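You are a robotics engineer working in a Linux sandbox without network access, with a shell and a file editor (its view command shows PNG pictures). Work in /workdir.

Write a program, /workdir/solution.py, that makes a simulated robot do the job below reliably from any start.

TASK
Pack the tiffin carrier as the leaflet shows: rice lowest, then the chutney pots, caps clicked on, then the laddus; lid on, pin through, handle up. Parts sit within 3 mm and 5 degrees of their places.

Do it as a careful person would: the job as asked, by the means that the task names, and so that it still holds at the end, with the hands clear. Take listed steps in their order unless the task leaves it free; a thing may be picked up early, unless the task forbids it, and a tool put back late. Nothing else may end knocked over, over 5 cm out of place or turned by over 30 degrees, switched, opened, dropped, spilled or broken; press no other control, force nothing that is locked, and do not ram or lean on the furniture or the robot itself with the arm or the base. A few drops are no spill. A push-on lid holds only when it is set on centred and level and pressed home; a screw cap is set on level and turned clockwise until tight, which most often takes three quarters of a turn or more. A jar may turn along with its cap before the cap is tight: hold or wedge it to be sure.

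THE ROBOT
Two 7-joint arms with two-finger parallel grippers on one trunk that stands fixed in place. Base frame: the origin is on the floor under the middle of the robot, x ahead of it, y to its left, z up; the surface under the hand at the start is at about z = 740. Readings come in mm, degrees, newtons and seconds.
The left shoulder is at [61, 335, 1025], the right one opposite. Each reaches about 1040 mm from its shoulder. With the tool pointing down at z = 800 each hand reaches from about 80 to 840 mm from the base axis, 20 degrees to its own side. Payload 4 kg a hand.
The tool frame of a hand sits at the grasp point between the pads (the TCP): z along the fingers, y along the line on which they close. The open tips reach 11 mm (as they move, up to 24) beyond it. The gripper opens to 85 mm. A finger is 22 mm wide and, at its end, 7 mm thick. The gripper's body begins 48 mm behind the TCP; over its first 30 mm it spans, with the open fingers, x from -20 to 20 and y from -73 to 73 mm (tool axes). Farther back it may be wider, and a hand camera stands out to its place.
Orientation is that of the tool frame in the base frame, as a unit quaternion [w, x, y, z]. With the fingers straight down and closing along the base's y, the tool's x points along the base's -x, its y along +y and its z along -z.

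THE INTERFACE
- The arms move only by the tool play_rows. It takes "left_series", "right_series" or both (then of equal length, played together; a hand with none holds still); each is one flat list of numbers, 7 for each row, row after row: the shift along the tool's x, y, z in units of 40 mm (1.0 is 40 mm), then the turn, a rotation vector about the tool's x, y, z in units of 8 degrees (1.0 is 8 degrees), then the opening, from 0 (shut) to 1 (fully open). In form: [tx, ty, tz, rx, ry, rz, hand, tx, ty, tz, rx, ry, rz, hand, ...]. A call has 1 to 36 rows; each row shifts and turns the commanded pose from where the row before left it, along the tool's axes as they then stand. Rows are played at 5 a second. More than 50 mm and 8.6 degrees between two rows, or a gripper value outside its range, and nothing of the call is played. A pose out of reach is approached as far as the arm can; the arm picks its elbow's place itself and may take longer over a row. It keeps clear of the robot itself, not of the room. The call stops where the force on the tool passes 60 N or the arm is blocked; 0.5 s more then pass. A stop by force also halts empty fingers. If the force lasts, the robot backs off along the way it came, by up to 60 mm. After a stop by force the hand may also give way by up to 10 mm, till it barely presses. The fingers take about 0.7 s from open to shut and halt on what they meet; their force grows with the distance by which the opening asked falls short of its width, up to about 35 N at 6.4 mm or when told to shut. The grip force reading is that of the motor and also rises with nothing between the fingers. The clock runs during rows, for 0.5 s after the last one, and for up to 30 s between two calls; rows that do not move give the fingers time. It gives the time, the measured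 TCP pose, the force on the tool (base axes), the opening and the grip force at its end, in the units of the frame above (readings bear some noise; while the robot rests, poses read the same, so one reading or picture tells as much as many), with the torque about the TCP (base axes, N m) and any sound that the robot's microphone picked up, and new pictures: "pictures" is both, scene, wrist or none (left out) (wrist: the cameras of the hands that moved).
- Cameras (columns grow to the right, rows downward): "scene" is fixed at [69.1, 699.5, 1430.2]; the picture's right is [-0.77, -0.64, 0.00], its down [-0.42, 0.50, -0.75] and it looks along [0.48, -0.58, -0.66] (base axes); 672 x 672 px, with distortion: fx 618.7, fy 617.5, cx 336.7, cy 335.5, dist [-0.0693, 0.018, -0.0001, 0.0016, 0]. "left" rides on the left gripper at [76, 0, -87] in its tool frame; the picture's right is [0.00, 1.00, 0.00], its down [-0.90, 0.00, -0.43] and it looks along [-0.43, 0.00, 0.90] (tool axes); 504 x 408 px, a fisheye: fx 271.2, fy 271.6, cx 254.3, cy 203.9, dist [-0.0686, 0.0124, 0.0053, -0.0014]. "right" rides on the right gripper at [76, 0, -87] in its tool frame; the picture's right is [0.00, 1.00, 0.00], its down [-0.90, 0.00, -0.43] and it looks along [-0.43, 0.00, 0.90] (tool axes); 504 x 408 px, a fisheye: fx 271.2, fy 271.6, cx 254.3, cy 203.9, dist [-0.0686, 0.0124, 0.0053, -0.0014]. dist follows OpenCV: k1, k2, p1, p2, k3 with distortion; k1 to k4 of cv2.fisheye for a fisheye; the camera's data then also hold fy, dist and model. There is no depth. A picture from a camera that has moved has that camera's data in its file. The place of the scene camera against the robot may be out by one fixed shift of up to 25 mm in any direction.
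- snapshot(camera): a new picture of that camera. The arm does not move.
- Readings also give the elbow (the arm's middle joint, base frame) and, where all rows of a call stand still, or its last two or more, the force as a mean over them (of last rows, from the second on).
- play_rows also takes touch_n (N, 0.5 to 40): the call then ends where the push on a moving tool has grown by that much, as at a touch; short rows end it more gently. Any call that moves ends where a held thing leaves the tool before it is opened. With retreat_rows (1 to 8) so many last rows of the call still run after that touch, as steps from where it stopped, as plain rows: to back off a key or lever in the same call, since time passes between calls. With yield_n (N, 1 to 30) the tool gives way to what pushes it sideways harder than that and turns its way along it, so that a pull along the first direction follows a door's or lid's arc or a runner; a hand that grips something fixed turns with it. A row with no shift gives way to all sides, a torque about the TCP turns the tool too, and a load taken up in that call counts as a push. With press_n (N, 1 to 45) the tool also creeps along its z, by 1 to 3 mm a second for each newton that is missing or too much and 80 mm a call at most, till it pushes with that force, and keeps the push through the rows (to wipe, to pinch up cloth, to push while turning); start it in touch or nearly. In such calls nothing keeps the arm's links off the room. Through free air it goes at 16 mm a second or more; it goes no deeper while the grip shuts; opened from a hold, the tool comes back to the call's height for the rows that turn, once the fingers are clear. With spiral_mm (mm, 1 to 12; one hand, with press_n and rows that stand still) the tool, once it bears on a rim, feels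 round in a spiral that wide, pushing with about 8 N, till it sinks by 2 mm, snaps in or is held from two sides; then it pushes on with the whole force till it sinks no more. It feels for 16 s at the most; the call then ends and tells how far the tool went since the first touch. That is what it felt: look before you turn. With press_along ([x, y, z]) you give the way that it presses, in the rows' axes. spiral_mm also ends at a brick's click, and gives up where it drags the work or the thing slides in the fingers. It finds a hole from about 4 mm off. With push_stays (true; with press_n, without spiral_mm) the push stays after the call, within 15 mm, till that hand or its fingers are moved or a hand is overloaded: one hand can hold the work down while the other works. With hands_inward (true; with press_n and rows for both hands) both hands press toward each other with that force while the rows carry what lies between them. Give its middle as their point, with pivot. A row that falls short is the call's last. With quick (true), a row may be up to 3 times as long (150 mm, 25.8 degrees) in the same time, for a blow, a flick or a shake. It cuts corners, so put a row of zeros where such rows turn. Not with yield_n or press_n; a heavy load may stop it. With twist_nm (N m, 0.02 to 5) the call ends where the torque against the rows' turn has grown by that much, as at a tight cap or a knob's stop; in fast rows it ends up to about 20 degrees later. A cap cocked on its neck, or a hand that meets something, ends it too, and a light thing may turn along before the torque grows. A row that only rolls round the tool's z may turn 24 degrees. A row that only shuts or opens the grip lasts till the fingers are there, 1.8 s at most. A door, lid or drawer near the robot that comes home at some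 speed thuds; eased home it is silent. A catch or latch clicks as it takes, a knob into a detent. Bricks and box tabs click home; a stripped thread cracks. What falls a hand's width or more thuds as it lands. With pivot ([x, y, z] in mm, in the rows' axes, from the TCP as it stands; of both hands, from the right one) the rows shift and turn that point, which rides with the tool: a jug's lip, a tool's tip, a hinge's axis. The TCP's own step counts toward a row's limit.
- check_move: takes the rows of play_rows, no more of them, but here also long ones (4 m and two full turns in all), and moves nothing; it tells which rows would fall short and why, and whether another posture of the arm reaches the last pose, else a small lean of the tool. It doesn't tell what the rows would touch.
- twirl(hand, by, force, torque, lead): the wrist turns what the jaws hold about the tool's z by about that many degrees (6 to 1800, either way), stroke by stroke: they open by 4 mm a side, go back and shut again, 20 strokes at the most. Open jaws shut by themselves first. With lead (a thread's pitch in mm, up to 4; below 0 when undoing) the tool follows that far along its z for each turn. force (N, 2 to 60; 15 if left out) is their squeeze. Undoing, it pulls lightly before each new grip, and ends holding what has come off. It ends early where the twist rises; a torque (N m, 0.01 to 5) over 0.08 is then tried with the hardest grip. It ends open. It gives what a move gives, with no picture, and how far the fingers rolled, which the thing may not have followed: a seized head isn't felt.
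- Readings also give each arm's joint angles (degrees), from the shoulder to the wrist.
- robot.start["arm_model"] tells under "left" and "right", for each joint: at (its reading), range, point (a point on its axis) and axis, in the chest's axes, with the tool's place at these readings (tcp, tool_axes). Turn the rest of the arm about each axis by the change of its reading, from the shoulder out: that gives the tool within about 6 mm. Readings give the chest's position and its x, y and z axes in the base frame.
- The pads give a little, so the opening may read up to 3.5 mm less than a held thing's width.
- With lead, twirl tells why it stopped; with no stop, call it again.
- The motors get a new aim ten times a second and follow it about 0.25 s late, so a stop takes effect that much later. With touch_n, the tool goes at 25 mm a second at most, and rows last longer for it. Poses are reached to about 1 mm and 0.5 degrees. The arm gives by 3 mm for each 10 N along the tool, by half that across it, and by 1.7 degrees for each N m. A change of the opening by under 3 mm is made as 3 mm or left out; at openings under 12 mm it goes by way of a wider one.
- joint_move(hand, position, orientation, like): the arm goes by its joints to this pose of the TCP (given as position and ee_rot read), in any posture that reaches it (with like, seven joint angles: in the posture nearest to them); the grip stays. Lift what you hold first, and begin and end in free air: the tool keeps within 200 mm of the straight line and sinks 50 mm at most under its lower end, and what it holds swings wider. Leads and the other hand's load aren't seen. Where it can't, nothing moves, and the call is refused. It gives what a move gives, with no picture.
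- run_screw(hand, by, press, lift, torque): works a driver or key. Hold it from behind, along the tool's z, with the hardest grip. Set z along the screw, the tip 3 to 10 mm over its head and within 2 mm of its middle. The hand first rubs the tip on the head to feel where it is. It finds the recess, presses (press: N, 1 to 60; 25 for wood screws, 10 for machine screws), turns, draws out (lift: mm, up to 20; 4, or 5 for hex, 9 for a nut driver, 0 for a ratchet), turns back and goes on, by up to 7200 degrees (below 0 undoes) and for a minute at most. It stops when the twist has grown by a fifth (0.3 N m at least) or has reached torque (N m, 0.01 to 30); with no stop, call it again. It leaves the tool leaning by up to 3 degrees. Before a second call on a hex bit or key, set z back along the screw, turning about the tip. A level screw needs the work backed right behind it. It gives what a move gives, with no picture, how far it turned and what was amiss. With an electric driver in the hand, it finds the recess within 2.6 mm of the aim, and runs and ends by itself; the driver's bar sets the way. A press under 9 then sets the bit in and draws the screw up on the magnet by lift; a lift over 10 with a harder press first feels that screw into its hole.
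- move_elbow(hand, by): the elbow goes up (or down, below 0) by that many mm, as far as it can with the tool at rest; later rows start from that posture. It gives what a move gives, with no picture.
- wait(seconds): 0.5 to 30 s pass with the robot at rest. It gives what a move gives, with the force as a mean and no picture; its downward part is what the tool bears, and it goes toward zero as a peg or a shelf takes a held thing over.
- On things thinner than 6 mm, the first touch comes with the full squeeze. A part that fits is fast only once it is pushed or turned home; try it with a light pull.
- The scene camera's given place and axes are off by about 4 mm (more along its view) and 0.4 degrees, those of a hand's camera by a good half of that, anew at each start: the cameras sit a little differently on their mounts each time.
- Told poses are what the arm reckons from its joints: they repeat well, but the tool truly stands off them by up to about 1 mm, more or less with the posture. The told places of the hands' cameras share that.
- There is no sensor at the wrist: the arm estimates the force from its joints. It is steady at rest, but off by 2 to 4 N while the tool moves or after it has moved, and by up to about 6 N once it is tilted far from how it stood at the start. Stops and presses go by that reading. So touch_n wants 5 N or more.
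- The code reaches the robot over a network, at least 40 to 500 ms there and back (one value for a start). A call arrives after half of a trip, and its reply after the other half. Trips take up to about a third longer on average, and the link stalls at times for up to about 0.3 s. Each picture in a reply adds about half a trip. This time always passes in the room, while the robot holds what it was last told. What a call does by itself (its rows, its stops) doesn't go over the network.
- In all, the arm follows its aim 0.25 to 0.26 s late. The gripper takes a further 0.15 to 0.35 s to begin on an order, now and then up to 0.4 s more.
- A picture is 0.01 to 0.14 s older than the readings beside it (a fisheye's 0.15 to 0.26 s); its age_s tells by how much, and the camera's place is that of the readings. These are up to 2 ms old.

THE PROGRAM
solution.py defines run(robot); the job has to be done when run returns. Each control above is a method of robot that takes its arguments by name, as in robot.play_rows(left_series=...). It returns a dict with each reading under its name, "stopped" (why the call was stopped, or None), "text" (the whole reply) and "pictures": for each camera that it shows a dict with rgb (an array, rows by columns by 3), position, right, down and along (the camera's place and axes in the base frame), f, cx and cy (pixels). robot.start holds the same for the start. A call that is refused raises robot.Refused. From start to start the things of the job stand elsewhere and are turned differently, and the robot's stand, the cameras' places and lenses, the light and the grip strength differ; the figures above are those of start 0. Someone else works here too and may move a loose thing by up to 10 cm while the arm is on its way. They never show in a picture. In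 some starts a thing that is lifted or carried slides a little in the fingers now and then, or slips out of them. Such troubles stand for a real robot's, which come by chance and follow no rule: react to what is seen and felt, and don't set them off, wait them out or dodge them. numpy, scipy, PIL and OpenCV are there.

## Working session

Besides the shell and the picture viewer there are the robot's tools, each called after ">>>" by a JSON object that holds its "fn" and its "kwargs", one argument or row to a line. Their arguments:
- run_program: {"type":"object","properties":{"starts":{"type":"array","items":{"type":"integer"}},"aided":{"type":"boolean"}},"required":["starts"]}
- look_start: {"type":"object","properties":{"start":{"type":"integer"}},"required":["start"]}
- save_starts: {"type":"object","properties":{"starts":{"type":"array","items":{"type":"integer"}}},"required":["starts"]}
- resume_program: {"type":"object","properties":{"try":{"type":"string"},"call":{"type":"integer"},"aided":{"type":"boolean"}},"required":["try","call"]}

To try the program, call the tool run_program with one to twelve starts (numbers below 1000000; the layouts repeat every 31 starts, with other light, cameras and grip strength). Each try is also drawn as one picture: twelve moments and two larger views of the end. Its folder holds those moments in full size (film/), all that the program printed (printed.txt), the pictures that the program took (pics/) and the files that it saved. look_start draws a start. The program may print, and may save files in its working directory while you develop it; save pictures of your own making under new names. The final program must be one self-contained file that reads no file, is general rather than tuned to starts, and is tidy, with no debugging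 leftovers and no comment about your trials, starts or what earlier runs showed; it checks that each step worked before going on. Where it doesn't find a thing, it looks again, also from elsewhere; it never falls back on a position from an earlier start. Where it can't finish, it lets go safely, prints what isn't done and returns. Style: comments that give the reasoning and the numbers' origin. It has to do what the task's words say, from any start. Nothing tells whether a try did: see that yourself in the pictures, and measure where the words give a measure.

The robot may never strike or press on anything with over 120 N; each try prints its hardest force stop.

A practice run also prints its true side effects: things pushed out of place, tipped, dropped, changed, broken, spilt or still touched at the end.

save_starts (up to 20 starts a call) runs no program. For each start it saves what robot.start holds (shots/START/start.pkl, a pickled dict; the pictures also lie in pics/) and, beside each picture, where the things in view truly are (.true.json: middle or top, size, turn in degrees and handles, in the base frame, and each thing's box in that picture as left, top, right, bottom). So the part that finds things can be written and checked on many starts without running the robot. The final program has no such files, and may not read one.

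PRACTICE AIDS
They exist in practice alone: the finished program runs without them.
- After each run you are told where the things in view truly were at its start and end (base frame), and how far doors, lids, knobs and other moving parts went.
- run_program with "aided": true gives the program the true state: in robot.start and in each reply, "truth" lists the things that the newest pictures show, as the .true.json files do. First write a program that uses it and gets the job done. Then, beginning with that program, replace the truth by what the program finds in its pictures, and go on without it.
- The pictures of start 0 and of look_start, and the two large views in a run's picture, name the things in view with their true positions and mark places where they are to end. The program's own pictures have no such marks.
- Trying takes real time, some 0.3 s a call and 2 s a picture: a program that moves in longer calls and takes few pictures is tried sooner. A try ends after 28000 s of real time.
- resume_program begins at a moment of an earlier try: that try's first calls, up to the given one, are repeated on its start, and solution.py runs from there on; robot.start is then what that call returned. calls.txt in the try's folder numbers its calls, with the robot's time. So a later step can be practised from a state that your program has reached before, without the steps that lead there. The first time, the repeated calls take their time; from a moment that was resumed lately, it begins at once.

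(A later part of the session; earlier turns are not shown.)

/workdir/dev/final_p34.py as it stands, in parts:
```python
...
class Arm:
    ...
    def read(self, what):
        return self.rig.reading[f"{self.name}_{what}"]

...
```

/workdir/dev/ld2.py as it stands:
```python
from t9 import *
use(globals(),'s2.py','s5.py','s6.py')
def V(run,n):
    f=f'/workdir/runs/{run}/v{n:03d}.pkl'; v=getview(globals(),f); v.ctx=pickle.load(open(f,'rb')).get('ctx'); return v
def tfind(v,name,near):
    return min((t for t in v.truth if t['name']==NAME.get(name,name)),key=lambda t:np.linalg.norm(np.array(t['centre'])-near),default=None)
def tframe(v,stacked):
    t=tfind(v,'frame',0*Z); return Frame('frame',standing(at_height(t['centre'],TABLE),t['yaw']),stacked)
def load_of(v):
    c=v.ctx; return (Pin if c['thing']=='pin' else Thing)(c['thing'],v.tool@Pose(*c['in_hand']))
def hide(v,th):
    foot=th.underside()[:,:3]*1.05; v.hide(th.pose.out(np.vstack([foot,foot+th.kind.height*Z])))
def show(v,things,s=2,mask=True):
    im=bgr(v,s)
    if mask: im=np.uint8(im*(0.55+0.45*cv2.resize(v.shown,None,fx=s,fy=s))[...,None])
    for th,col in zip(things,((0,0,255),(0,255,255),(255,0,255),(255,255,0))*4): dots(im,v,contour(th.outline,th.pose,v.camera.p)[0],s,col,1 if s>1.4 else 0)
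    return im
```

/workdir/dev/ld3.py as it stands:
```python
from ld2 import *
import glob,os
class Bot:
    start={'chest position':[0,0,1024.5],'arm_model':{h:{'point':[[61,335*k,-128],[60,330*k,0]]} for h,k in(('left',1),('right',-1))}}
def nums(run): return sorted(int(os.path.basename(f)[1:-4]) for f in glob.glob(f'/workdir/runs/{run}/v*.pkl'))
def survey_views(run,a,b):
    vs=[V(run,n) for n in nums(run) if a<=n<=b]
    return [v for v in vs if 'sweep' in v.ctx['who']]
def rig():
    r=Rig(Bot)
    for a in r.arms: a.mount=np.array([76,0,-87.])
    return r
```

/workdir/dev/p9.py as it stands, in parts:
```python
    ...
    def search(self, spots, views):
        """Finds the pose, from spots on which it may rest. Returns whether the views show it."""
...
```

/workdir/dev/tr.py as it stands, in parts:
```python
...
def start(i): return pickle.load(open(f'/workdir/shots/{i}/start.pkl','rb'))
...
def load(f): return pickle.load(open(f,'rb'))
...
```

```bash
cd /workdir/runs/067_start14; ls | head; wc -l dev.txt; grep -n "" dev.txt | tail -120 | cut -c1-220
```

```text
calls.txt
dev.txt
film
film.png
log.txt
pics
printed.txt
solution.py
v006.pkl
v008.pkl
511 dev.txt
392:#825   fit white pot h280 s0.17 d[0. 0. 0.] e[-14.3  -4.4   0. ] FAIL
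393:#825   inspect white pot NOT SEEN
394:#825   examine red pot [524.4 110.5] 4 Fallen s0.50 tilt=15 z71 e[ 3.6  2.8 -3.5]
395:#825 take red pot 15.361609387014648 left [485.6  97.8] lean10  t=2360 real=2165
396:#835   close w44.4 f17.3 off[-0.2  0.  -0.2]
397:#835   kept_low rows 11 low z60 end [ 493.9   99.2 1020. ] PLAIN
398:#836 leave red pot t=2401
399:#839   look load e[-4.5  1.1 -3.5] w44.4 slid0.0
400:#843   look load e[-4.1  0.6 -3.4] w44.4 slid0.0
401:#845   set_down [ 0.8 -0.4 -8.8] 
402:#856   examine red pot [588. 446.] 3 Thing s0.64 tilt=0 z0 e[ 0.1 -0.1  0. ]
403:#858   fit frame h281 s0.38 d[0.1 0.  0. ] e[-0.5  0.5  0.5]/-0.2d 
404:#858   overview cam[ -3.3   1.  386.4] yaw-90 lean20
405:#864   fit cap h281 s0.60 d[0.6 0.  0. ] e[-0.1  0.2 -0.5] 
406:#864   inspect 5 seen[ 3.7 -0.9] TRUE cap off[ 3.5 -0.5] foot0.0 tilt0
407:#864   fit white pot h281 s0.10 d[0. 0. 0.] e[-16.1  -4.4   0. ] FAIL
408:#864   inspect white pot NOT SEEN
409:#864   fit white pot h280 s0.10 d[0. 0. 0.] e[-16.1  -4.4   0. ] FAIL
410:#864   inspect white pot NOT SEEN
411:#864   fit white pot h280 s0.10 d[0. 0. 0.] e[-16.1  -4.4   0. ] FAIL
412:#864   inspect white pot NOT SEEN
413:#864   fit white pot h280 s0.17 d[0. 0. 0.] e[-16.1  -4.4   0. ] FAIL
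414:#864   inspect white pot NOT SEEN
415:#864   examine white pot [524.5 110.5] 4 Fallen s0.45 tilt=4 z75 e[-0.6  0.5  1.2]
416:#864 take white pot 3.9778536406513143 left [534.4  72.5] lean0  t=2485 real=2291
417:#872 TROUBLE ['set_aside', 'take', '_t', 'reach'] h110 at[535.6  79.3] something is in the way of the white pot
418:#873 put_down  t=2526
419:#873 survey  t=2526
420:#907   survey moved [] missing ['white pot'] odd 5
421:#909   fit frame h278 s0.38 d[0.2 0.1 0. ] e[-0.6  0.7  0.5]/-0.2d 
422:#909   overview cam[ -4.2   1.  384.1] yaw-90 lean20
423:#915   fit cap h278 s0.58 d[1.6 0.2 0. ] e[-0.3  0.4 -0.5] 
424:#915   inspect 5 seen[ 4.  -0.1] TRUE cap off[3.9 0.4] foot0.0 tilt0
425:#915   examine white pot [524.4 110.7] 4 Fallen s0.45 tilt=4 z75 e[0.7 0.7 1.4]
426:#915 take white pot 3.5214809217238976 left [535.7  72.7] lean10  t=2622 real=2412
427:#926   close w45.6 f16.7 off[-0.6  0.   1.3]
428:#926   kept_low rows 36 low z60 end [ 670.5  501.7 1020. ] 
429:#928 leave white pot t=2683
430:#931   look load e[ 0.1 -0.1  1.3] w45.6 slid0.0
431:#935   look load e[ 0.3 -0.4  0.5] w45.6 slid0.0
432:#937   set_down [ 0.9  0.5 -0.5] 
433:#946   examine white pot [630. 530.] 3 Thing s0.49 tilt=0 z0 e[-0.1  0.4  0. ]
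434:#948   fit frame h282 s0.38 d[-0.2 -0.1  0. ] e[-0.8  0.6  0.5]/-0.2d 
435:#948   overview cam[ -3.9   0.3 387.5] yaw-90 lean20
436:#954   fit cap h282 s0.57 d[1.2 0.4 0. ] e[ 0.   0.5 -0.5] 
437:#954   inspect 5 seen[4.  0.4] TRUE cap off[3.9 0.4] foot0.0 tilt0
438:#956   fit frame h280 s0.38 d[0.1 0.1 0. ] e[-0.7  0.7  0.5]/-0.2d 
439:#956   overview cam[ -3.6   0.1 385.7] yaw-90 lean20
440:#956   fit tier h280 s0.44 d[-1.8 -2.4  0. ] e[-0.8  0.7 -0.9] 
441:#956   inspect 1 seen[ 2.5 -2. ] TRUE tier off[ 2.5 -2. ] foot0.4 tilt0
442:#956   fit cap h280 s0.58 d[0.4 0.2 0. ] e[-0.2  0.6 -0.5] 
443:#956   inspect 5 seen[3.9 0.1] TRUE cap off[3.9 0.4] foot0.0 tilt0
444:#956   fit tier h280 s0.44 d[0. 0. 0.] e[-0.8  0.7 -0.9] 
445:#956   inspect 1 seen[ 2.5 -2. ] TRUE tier off[ 2.5 -2. ] foot0.4 tilt0
446:#956 nudge tier t=2758
447:#963   set_down [-0.1 -0.6 -0.1] 
448:#967   fit frame h280 s0.37 d[ 0.2 -0.1  0. ] e[-0.5  0.7  0.5]/-0.1d 
449:#967   overview cam[ -2.8  -0.2 386. ] yaw-90 lean20
450:#967   fit tier h280 s0.44 d[2.2 1.4 0. ] e[-0.4  0.1  0.1] 
451:#967   inspect 1 seen[1.9 0.5] TRUE tier off[1.3 0.6] foot0.4 tilt0
452:#967   fit cap h280 s0.60 d[2.8 1.  0. ] e[ 0.1  0.5 -0.5] 
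453:#967   inspect 5 seen[3.8 2.3] TRUE cap off[3.6 2.6] foot0.0 tilt0
454:#967   fit tier h280 s0.44 d[0. 0. 0.] e[-0.4  0.1  0.1] 
455:#967   inspect 1 seen[1.9 0.5] TRUE tier off[1.3 0.6] foot0.4 tilt0
456:#967 nudge cap t=2789
457:#975   set_down [ 0.4 -0.2  0.1] 
458:#979   fit frame h280 s0.37 d[ 0.3 -0.1  0. ] e[-0.3  0.6  0.5]/-0.4d 
459:#979   overview cam[ -3.3  -0.4 386.3] yaw-90 lean20
460:#979   fit tier h280 s0.44 d[-0.2  0.   0. ] e[-0.4 -0.   0.1] 
461:#979   inspect 1 seen[1.8 0.3] TRUE tier off[1.3 0.6] foot0.4 tilt0
462:#979   fit cap h280 s0.71 d[-2.2  3.6  0. ] e[ 0.4  0.6 -0.5] 
463:#979   inspect 5 seen[-0.3  0.7] TRUE cap off[-0.2  0.8] foot0.0 tilt0
464:#979   fit tier h280 s0.44 d[0. 0. 0.] e[-0.4 -0.   0.1] 
465:#979   inspect 1 seen[1.8 0.3] TRUE tier off[1.3 0.6] foot0.4 tilt0
466:#979 nudge tier t=2826
467:#987   set_down [ 0.1  0.2 -0.2] 
468:#991   fit frame h280 s0.37 d[-0.1  0.1  0. ] e[-0.4  0.6  0.5]/-0.2d 
469:#991   overview cam[ -2.5  -0.8 386.3] yaw-90 lean20
470:#991   fit tier h280 s0.46 d[-1.6  2.4  0. ] e[-0.1  0.4  0.1] 
471:#991   inspect 1 seen[-1.  -0.4] TRUE tier off[-1.3 -0.6] foot0.4 tilt0
472:#991   fit cap h280 s0.68 d[-0.4  3.   0. ] e[ 0.2  0.5 -0.5] 
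473:#991   inspect 5 seen[-3.2  0.6] TRUE cap off[-3.4  0.9] foot0.0 tilt0
474:#991   fit tier h280 s0.46 d[0. 0. 0.] e[-0.1  0.4  0.1] 
475:#991   inspect 1 seen[-1.  -0.4] TRUE tier off[-1.3 -0.6] foot0.4 tilt0
476:#991 nudge cap t=2859
477:#999   set_down [-0.1 -0.3  0.2] 
478:#1003   fit frame h281 s0.37 d[-0.4 -0.2  0. ] e[-0.8  0.5  0.5]/-0.6d 
479:#1003   overview cam[ -3.6  -0.1 386.6] yaw-90 lean20
480:#1003   fit tier h281 s0.46 d[ 0.2 -0.2  0. ] e[-0.3  0.1  0.1] 
481:#1003   inspect 1 seen[-0.8 -0.3] TRUE tier off[-1.3 -0.6] foot0.4 tilt0
482:#1003   fit cap h281 s0.70 d[ 1.2 -3.4  0. ] e[ 0.4  0.4 -0.5] 
483:#1003   inspect 5 seen[ 0.4 -0.1] TRUE cap off[ 0.4 -0.4] foot0.0 tilt0
484:#1003   fit tier h281 s0.46 d[0. 0. 0.] e[-0.3  0.1  0.1] 
485:#1003   inspect 1 seen[-0.8 -0.3] TRUE tier off[-1.3 -0.6] foot0.4 tilt0
486:#1003 take red pot  left [593.4 444.7] lean0  t=2896 real=2625
487:#1006   fit red pot h281 s0.64 d[-0.   0.1  0. ] e[ 0.4 -0.2  0. ] 
488:#1010   fit red pot h96 s0.65 d[-0.7 -0.4  0. ] e[-0.3 -0.6  0. ] 
489:#1014   close w45.2 f21.2 off[ 0.2  0.  -0.3]
490:#1014   kept_low rows 33 low z60 end [ 630.  446. 1020.] 
491:#1015 leave red pot t=2930
492:#1016 TEXT ['left hand out of reach, approached as far as the arm can: row 16 (row 16: joint 6, 7 at its end (1 is at the shoulder); short by 5.0 mm and 0.0 degrees)']
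493:#1016 TROUBLE ['set_aside', 'h', 'leave', 'travel'] h279 at[544.3 -37.1] the left arm can't reach its goal
494:#1016 put_down  t=2934
495:#1016 leave red pot t=2934
496:#1017 TEXT ['left hand out of reach, approached as far as the arm can: row 2 (row 2: joint 6, 7 at its end (1 is at the shoulder); short by 3.0 mm and 3.0 degrees)']
497:#1017 TROUBLE ['put_down', 'h', 'leave', 'travel'] h280 at[544.9 -34.8] the left arm can't reach its goal
498:#1017 leave red pot t=2936
499:#1018 TEXT ['left hand out of reach, approached as far as the arm can: row 2 (row 2: joint 6, 7 at its end (1 is at the shoulder); short by 4.0 mm and 3.0 degrees)']
500:#1018 TROUBLE ['put_down', 'h', 'leave', 'travel'] h280 at[544.2 -30.6] the left arm can't reach its goal
501:#1018 leave red pot t=2937
502:#1019 TEXT ['left hand out of reach, approached as far as the arm can: row 2 (row 2: joint 6, 7 at its end (1 is at the shoulder); short by 4.0 mm and 3.0 degrees)']
503:#1019 TROUBLE ['put_down', 'h', 'leave', 'travel'] h280 at[544.3 -28.2] the left arm can't reach its goal
504:#1019 leave red pot t=2938
505:#1020 TEXT ['left hand out of reach, approached as far as the arm can: row 3 (row 3: joint 6, 7 at its end (1 is at the shoulder); short by 22.0 mm and 8.0 degrees)']
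506:#1020 TROUBLE ['put_down', 'h', 'leave', 'travel'] h279 at[542. -15.] the left arm can't reach its goal
507:#1023 TEXT ['heard: thud']
508:#1023 TROUBLE ['<module>', 'run', 'run', 'run'] h183 at[541.4 -16.7] time
509:#1023 put_down  t=2948
510:#1024 TEXT ['left hand out of reach, approached as far as the arm can: row 7 (row 7: joint 6, 7 at its end (1 is at the shoulder); short by 28.0 mm and 0.0 degrees)']
511:#1024 TROUBLE ['run', 'run', 'use', 'park'] h291 at[540.5 -13. ] the left arm can't reach its goal
```

```bash
cd /workdir/runs/067_start14; python3 - <<'E'
import re
L=open('log.txt').read().split('\n')
for h,t in zip(L[::2],L[1::2]):
    n=int(h.split()[0][1:])
    if 995<=n<=1025 and 'snapshot' not in h:
        g=lambda k:(re.search(k+r': ([^|]*)',t) or [0,''])[1].strip()
        print(h[:70].replace("'",""),g('position'),g('ee_rot'),g('joint angles'))
E
python3 - <<'E'
import pickle,glob
s=pickle.load(open(sorted(glob.glob('/workdir/shots/*/start.pkl'))[0],'rb'))
print(s['arm_model']['left']['range'])
E
```

```text
#995 play_rows {left_series: 32, touch_n: 6} [557.6, 123.4, 846.0] [0.054, -0.173, 0.983, 0.009] [16.6, 40.6, -13.7, 88.6, 17.9, 48.6, 121.8]
#996 play_rows {left_series: 3} [557.7, 123.3, 846.3] [0.054, -0.173, 0.983, 0.008] [16.6, 40.5, -13.7, 88.5, 17.9, 48.6, 121.9]
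#997 play_rows {left_series: 7} [557.1, 121.3, 848.4] [0.054, -0.173, 0.983, 0.008] [16.8, 40.4, -13.8, 88.4, 17.9, 48.9, 121.7]
#998 play_rows {left_series: 15, touch_n: 6} [557.4, 120.9, 846.5] [0.054, -0.173, 0.983, 0.008] [16.8, 40.6, -13.8, 88.4, 18.0, 48.7, 121.5]
#999 play_rows {left_series: 14, touch_n: 6} [557.5, 120.9, 846.5] [0.054, -0.173, 0.983, 0.008] [16.7, 40.6, -13.9, 88.4, 18.1, 48.7, 121.5]
#1000 play_rows {left_series: 3} [557.5, 120.8, 846.5] [0.054, -0.173, 0.983, 0.008] [16.7, 40.7, -13.9, 88.4, 18.1, 48.8, 121.5]
#1001 play_rows {left_series: 11} [557.0, 121.4, 1019.8] [0.054, -0.173, 0.983, 0.008] [14.8, 30.7, -18.0, 71.9, 14.3, 74.9, 126.7]
#1002 play_rows {left_series: 29} [485.5, 98.1, 1020.6] [-0.027, 0.971, 0.165, 0.172] [54.3, 17.9, 20.5, 94.3, 11.7, 57.6, -60.0]
#1004 play_rows {left_series: 15} [592.0, 445.1, 1020.6] [-0.001, 0.951, 0.309, 0.001] [1.3, 34.7, 26.3, 65.3, -14.6, 83.1, -13.4]
#1005 move_elbow {hand: left, by: 150} [592.0, 445.4, 1020.8] [-0.001, 0.951, 0.309, 0.001] [-5.7, 33.7, 12.7, 64.9, -7.0, 82.1, -18.7]
#1007 play_rows {left_series: 10, touch_n: 6} [594.0, 444.4, 986.2] [-0.001, 0.951, 0.309, 0.001] [-5.5, 34.9, 12.5, 69.2, -7.2, 76.6, -18.5]
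#1008 play_rows {left_series: 18, touch_n: 6} [593.3, 444.2, 911.3] [-0.001, 0.951, 0.309, 0.001] [-5.5, 38.4, 11.8, 77.3, -8.0, 65.1, -17.7]
#1009 play_rows {left_series: 18, touch_n: 6} [593.0, 444.4, 836.5] [-0.001, 0.951, 0.309, -0.003] [-6.0, 43.9, 10.9, 82.0, -9.1, 55.3, -16.8]
#1011 play_rows {left_series: 15, touch_n: 6} [592.9, 444.2, 776.4] [-0.001, 0.951, 0.309, -0.003] [-6.5, 49.1, 10.0, 84.5, -10.2, 47.7, -16.0]
#1013 play_rows {left_series: 3} [592.9, 444.1, 776.7] [-0.001, 0.951, 0.308, -0.003] [-6.5, 49.0, 10.0, 84.5, -10.2, 47.7, -15.9]
#1015 play_rows {left_series: 34} [628.9, 446.9, 1019.7] [0.003, 0.103, 0.995, -0.002] [7.4, 43.3, 46.2, 56.0, -30.0, 90.7, -138.9]
#1016 play_rows {left_series: 21} [544.3, -37.1, 1018.9] [0.002, 0.103, 0.995, -0.004] [60.3, 66.5, 107.0, 48.0, -82.8, 117.6, -175.2]
#1017 play_rows {left_series: 36} [544.9, -34.8, 1019.5] [0.002, 0.098, 0.995, -0.004] [60.2, 66.3, 106.9, 48.3, -82.5, 117.5, -175.3]
#1018 play_rows {left_series: 36} [544.2, -30.6, 1019.5] [0.005, 0.086, 0.996, -0.002] [60.8, 66.4, 107.3, 49.7, -81.8, 117.2, -175.5]
#1019 play_rows {left_series: 36} [544.3, -28.2, 1019.8] [0.006, 0.082, 0.997, -0.003] [60.8, 66.3, 107.3, 50.3, -81.6, 117.2, -175.5]
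#1020 play_rows {left_series: 35} [542.0, -15.0, 1019.4] [0.008, 0.052, 0.999, -0.005] [61.6, 66.3, 108.0, 54.0, -80.3, 116.9, -175.5]
#1021 play_rows {left_series: 36, touch_n: 6} [541.6, -15.7, 922.9] [0.007, 0.052, 0.999, -0.006] [66.4, 67.6, 92.4, 66.6, -70.7, 100.0, -171.6]
#1022 play_rows {left_series: 36, touch_n: 6} [542.0, -16.0, 922.3] [0.007, 0.052, 0.999, -0.005] [66.3, 67.5, 92.0, 66.5, -70.5, 99.8, -171.7]
#1023 play_rows {left_series: 3} [541.4, -16.7, 922.8] [0.007, 0.053, 0.999, -0.002] [66.5, 67.5, 92.1, 66.3, -70.3, 99.9, -171.9]
#1024 play_rows {left_series: 13} [540.5, -13.0, 1030.8] [0.009, 0.056, 0.998, -0.004] [61.5, 65.3, 108.3, 53.2, -79.8, 117.5, -175.3]
#1025 joint_move {hand: left, position: [366.6177772475912, 586. [366.7, 586.9, 1130.3] [0.0, 0.907, -0.421, -0.002] [-37.0, 11.8, 3.8, 77.7, -0.6, 90.7, 90.5]
[[-175.0, 175.0], [-126.0, 126.0], [-175.0, 175.0], [2.0, 145.0], [-175.0, 175.0], [-117.0, 117.0], [-175.0, 175.0]]
```

```bash
cd /workdir/dev; cat sim.py
```

```text
from ld3 import *
import sys
def load_scene(run):
    f=f'/workdir/dev/cache/{run}.pkl'
    if not os.path.exists(f):
        if run<'023': vs=[v for v in getviews(globals(),run,False) if v.tool.p[2]>950]
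        else: vs=[v for v in (V(run,n) for n in nums(run) if n<48) if v.tool.p[2]>1030 and v.width>80][:16]
        ok=[]
        for h in('left','right'):
            w=[v for v in vs if v.hand==h]
            if w and calibrate(w) is not None: ok+=w
        m=TableMap(ok); th=find_things(m,{k:v.count for k,v in KINDS.items()},[],0,FOLDED); m.rp=m.rest_posts(th); m.lp=m.leaflet_posts(); hands={v.hand for v in ok}; m.views=[]; m.levels={}
        pickle.dump((m,th,hands),open(f,'wb'))
    m,th,hands=pickle.load(open(f,'rb')); m.rest_posts=lambda t:m.rp; m.leaflet_posts=lambda:m.lp
    return m,th,hands
class FakeCarry:
    def __init__(s,job,st): s.job,s.st=job,st; st.thing.pose=st.pose
    def d(s,st):
        R=(st.pose@st.hold.tool).R
        return f"{st.arm.name[0]}{angle_between(R[:,2],-Z):.0f}{'s' if st.slant else ''}r{s.job.scene.room(st,s.job.scene.obstacles(st.thing)):.0f}"
    def leave(s,to):
        print(f"[{s.st.thing.name} {s.d(s.st)} {s.st.pose.p[:2].round()}>{to.pose.p[:2].round()}"+(f" by {wrap(to.pose.yaw-s.st.pose.yaw):.0f}" if s.st.thing.shape=='frame' else '')+']',end=' '); s.st.thing.pose=to.pose
class Sim(Job):
    def use(s,a): return a
    def take(s,st,**k): return FakeCarry(s,st)
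    def overview(s,*a): pass
def simulate(m,th,hands,tag):
    j=Sim(Bot); j.arms=[a for a in j.arms if a.name in hands]; j.scene=sc=Scene(m,th,j.arms,0,[]); t0=time.time()
    for a in j.arms: a.mount=np.array([76,0,-87.]); a.travel=lambda *a,**k:None; a.look=lambda:None
    for t in th:
        if t.shape=='pin': t.locate=lambda v:True
    print(tag,len(th),end=': ')
    try:
        j.prepare(); print(f'{time.time()-t0:.0f}s',end=' ')
        for n in range(15):
            st,f=j.plan(n); r=sc.room(st,sc.obstacles(st.thing))
            if r<6: print(st.thing.name[:3],f'r{r:.0f}',end=' ')
            sc.loose.remove(st.thing); sc.frame.stack(sc.frame.stacked+(st.thing.kind.radius>50))
        print('H',[a.name[0] for a,R in handle_ways(j.arms,j.scene.frame.pose)][:1],end='')
    except Trouble as e: print('TROUBLE',e,end='')
    print(f' {time.time()-t0:.0f}s',flush=True)
    return j
ALL='022_start0 025_start1 020_start2 025_start3 031_start4 025_start5 025_start6 025_start7 027_start8 031_start9 031_start10 020_start11 031_start13 031_start15 020_start17 031_start18 020_start22 027_start25 027_start26 027_start30'.split()
if __name__=='__main__':
    os.makedirs('/workdir/dev/cache',exist_ok=True)
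    for run in (ALL[int(sys.argv[1])::2] if sys.argv[1] in '01' else sys.argv[1:]): simulate(*load_scene(run),run)
```

```bash
cd /workdir/dev; cat m2.py; cat ld3.py; python3 m2.py 067_start28 507 509 511 513; grep -n "" ../runs/067_start28/dev.txt | sed -n '/#507 /,/#640 /p' | grep -v "  fit" | cut -c1-170 | head -60
```

```text
import sys,pickle,numpy as np,cv2
run=sys.argv[1]; ims=[]
for n in sys.argv[2:]:
    d=pickle.load(open(f'/workdir/runs/{run}/v{int(n):03d}.pkl','rb'))
    im=d['pic']['rgb'][...,::-1].copy(); cv2.putText(im,n,(5,20),0,0.7,(0,0,255),2); ims.append(im)
    for t in d['truth'] or []:
        if 'frame' in t['name']: print(n,'frame',np.round(t['centre']),t['yaw'],t.get('tilt'))
while len(ims)%3: ims.append(0*ims[0])
cv2.imwrite('/workdir/v/m.png',np.vstack([np.hstack(ims[i:i+3]) for i in range(0,len(ims),3)]))
from ld2 import *
import glob,os
class Bot:
    start={'chest position':[0,0,1024.5],'arm_model':{h:{'point':[[61,335*k,-128],[60,330*k,0]]} for h,k in(('left',1),('right',-1))}}
def nums(run): return sorted(int(os.path.basename(f)[1:-4]) for f in glob.glob(f'/workdir/runs/{run}/v*.pkl'))
def survey_views(run,a,b):
    vs=[V(run,n) for n in nums(run) if a<=n<=b]
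    return [v for v in vs if 'sweep' in v.ctx['who']]
def rig():
    r=Rig(Bot)
    for a in r.arms: a.mount=np.array([76,0,-87.])
    return r
507 frame [540. -70. 843.] -75.0 0
509 frame [540. -70. 843.] -75.0 0
511 frame [540. -70. 843.] -75.0 0
513 frame [540. -70. 843.] -75.0 0
266:#507   overview cam[ -0.6  -1.4 390.1] yaw-90 lean20
268:#513   inspect 5 seen[-0.3 -0.4] TRUE cap off[ 0.4 -0.4] foot0.0 tilt0
270:#513   inspect 3 seen[-0.  -0.5] TRUE red pot off[-0.2 -0.1] foot0.0 tilt0
272:#513   inspect 4 seen[0.2 1.1] TRUE white pot off[0.8 0.2] foot0.0 tilt0
273:#513   examine cap [540.5 -70.1] 4 Fallen s0.53 tilt=74 z85 e[-0.9 -1.  -0.3] tilt102
274:#515 take cap 74.22241410238917 left [489.1 -85. ] lean11  t=1484 real=1307
275:#523 TROUBLE ['set_aside', 'take', '_t', 'reach'] h127 at[493.1 -83.2] something is in the way of the cap
276:#524 put_down  t=1508
277:#524 survey  t=1508
278:#556   survey moved [] missing ['cap'] odd 5
280:#558   overview cam[ -1.4  -1.  386.5] yaw-90 lean20
282:#564   inspect 5 seen[ 0.2 -0. ] TRUE cap off[ 0.4 -0.4] foot0.0 tilt0
284:#564   inspect 3 seen[-1.2  0.4] TRUE red pot off[-0.2 -0.1] foot0.0 tilt0
286:#564   inspect 4 seen[-0.1  0.8] TRUE white pot off[0.8 0.2] foot0.0 tilt0
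287:#564   examine cap [539.8 -70.6] 4 Fallen s0.57 tilt=75 z88 e[-1.1 -0.5  2.7] tilt104
288:#564 take cap 74.7564495575057 right [488.9 -84.5] lean5  t=1607 real=1417
289:#571 TROUBLE ['set_aside', 'take', '_t', 'reach'] h126 at[491.6 -83.1] something is in the way of the cap
290:#572 put_down  t=1646
291:#572 survey  t=1646
292:#606   survey moved [] missing ['cap'] odd 5
294:#608   overview cam[ -0.   -2.6 391.1] yaw-90 lean20
296:#614   inspect 5 seen[-0.1 -0.1] TRUE cap off[0.6 0.6] foot0.0 tilt0
298:#614   inspect 3 seen[ 0.3 -0.3] TRUE red pot off[0.  0.8] foot0.0 tilt0
300:#614   inspect 4 seen[0.8 1.4] TRUE white pot off[1.1 1.2] foot0.0 tilt0
301:#614   examine cap [540.3 -70.8] 4 Fallen s0.56 tilt=74 z88 e[-0.9 -0.1  3. ] tilt105
302:#616 take cap 74.10396879465169 left [489.1 -85.1] lean2  t=1779 real=1554
303:#623 TROUBLE ['set_aside', 'take', '_t', 'reach'] h125 at[496.3 -86.1] something is in the way of the cap
304:#624 put_down  t=1802
305:#624 survey  t=1802
306:#656   survey moved [] missing ['cap'] odd 5
308:#658   overview cam[ -0.8   0.3 387.5] yaw-90 lean20
310:#664   inspect 5 seen[0.5 0.5] TRUE cap off[0.6 0.6] foot0.0 tilt0
312:#664   inspect 3 seen[-0.7  0.6] TRUE red pot off[0.  0.8] foot0.0 tilt0
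314:#664   inspect 4 seen[0.2 1.2] TRUE white pot off[1.1 1.2] foot0.0 tilt0
315:#664   examine cap [539.8 -70.3] 4 Fallen s0.56 tilt=74 z87 e[-1.2 -0.5  1.8] tilt105
316:#666 take cap 73.84245455431778 left [488.8 -84.5] lean0  t=1936 real=1693
317:#675 drag cap t=1959
318:#679 TROUBLE ['run', 'run', 'run', 'take_stock'] h276 at[519.1 -75.7] the cap can't be stood upright as it lies
319:#679 put_down  t=1971
320:#679 survey  t=1971
321:#711   survey moved [] missing ['cap'] odd 5
323:#713   overview cam[ -3.5  -2.5 387.8] yaw-91 lean20
325:#719   inspect 5 seen[0.3 0.6] TRUE cap off[-0.3  0.9] foot0.0 tilt0
327:#719   inspect 3 seen[-1.3  5.6] TRUE red pot off[-1.8  5.5] foot0.0 tilt0
329:#719   inspect 4 seen[0.3 7.8] TRUE white pot off[0.7 7.5] foot0.0 tilt0
330:#719   examine cap [539.8 -70.2] 4 Fallen s0.54 tilt=74 z86 e[-1.3  0.9  0.6] tilt105
331:#719 take cap 74.21133028430505 right [487.7 -80.1] lean5  t=2067 real=1811
332:#726 TROUBLE ['set_aside', 'take', '_t', 'reach'] h126 at[493.9 -78.1] something is in the way of the cap
333:#727 put_down  t=2098
334:#727 survey  t=2098
335:#761   survey moved [] missing ['cap'] odd 5
337:#763   overview cam[ -0.9  -0.6 387.7] yaw-89 lean20
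339:#769   inspect 5 seen[-0.2  0.2] TRUE cap off[0.6 0.6] foot0.0 tilt0
341:#769   inspect 3 seen[-1.1  4.3] TRUE red pot off[-0.9  5.2] foot0.0 tilt0
343:#769   inspect 4 seen[0.8 7.7] TRUE white pot off[1.7 7.3] foot0.0 tilt0
344:#769   examine cap [540.2 -70.2] 4 Fallen s0.55 tilt=74 z86 e[-1.7  0.6  0.5] tilt105
345:#771 take cap 74.45797760383905 left [487.3 -80.4] lean0  t=2230 real=1941
346:#779 TROUBLE ['set_aside', 'take', '_t', 'reach'] h125 at[492.8 -77.8] something is in the way of the cap
347:#780 put_down  t=2254
348:#780 survey  t=2254
```

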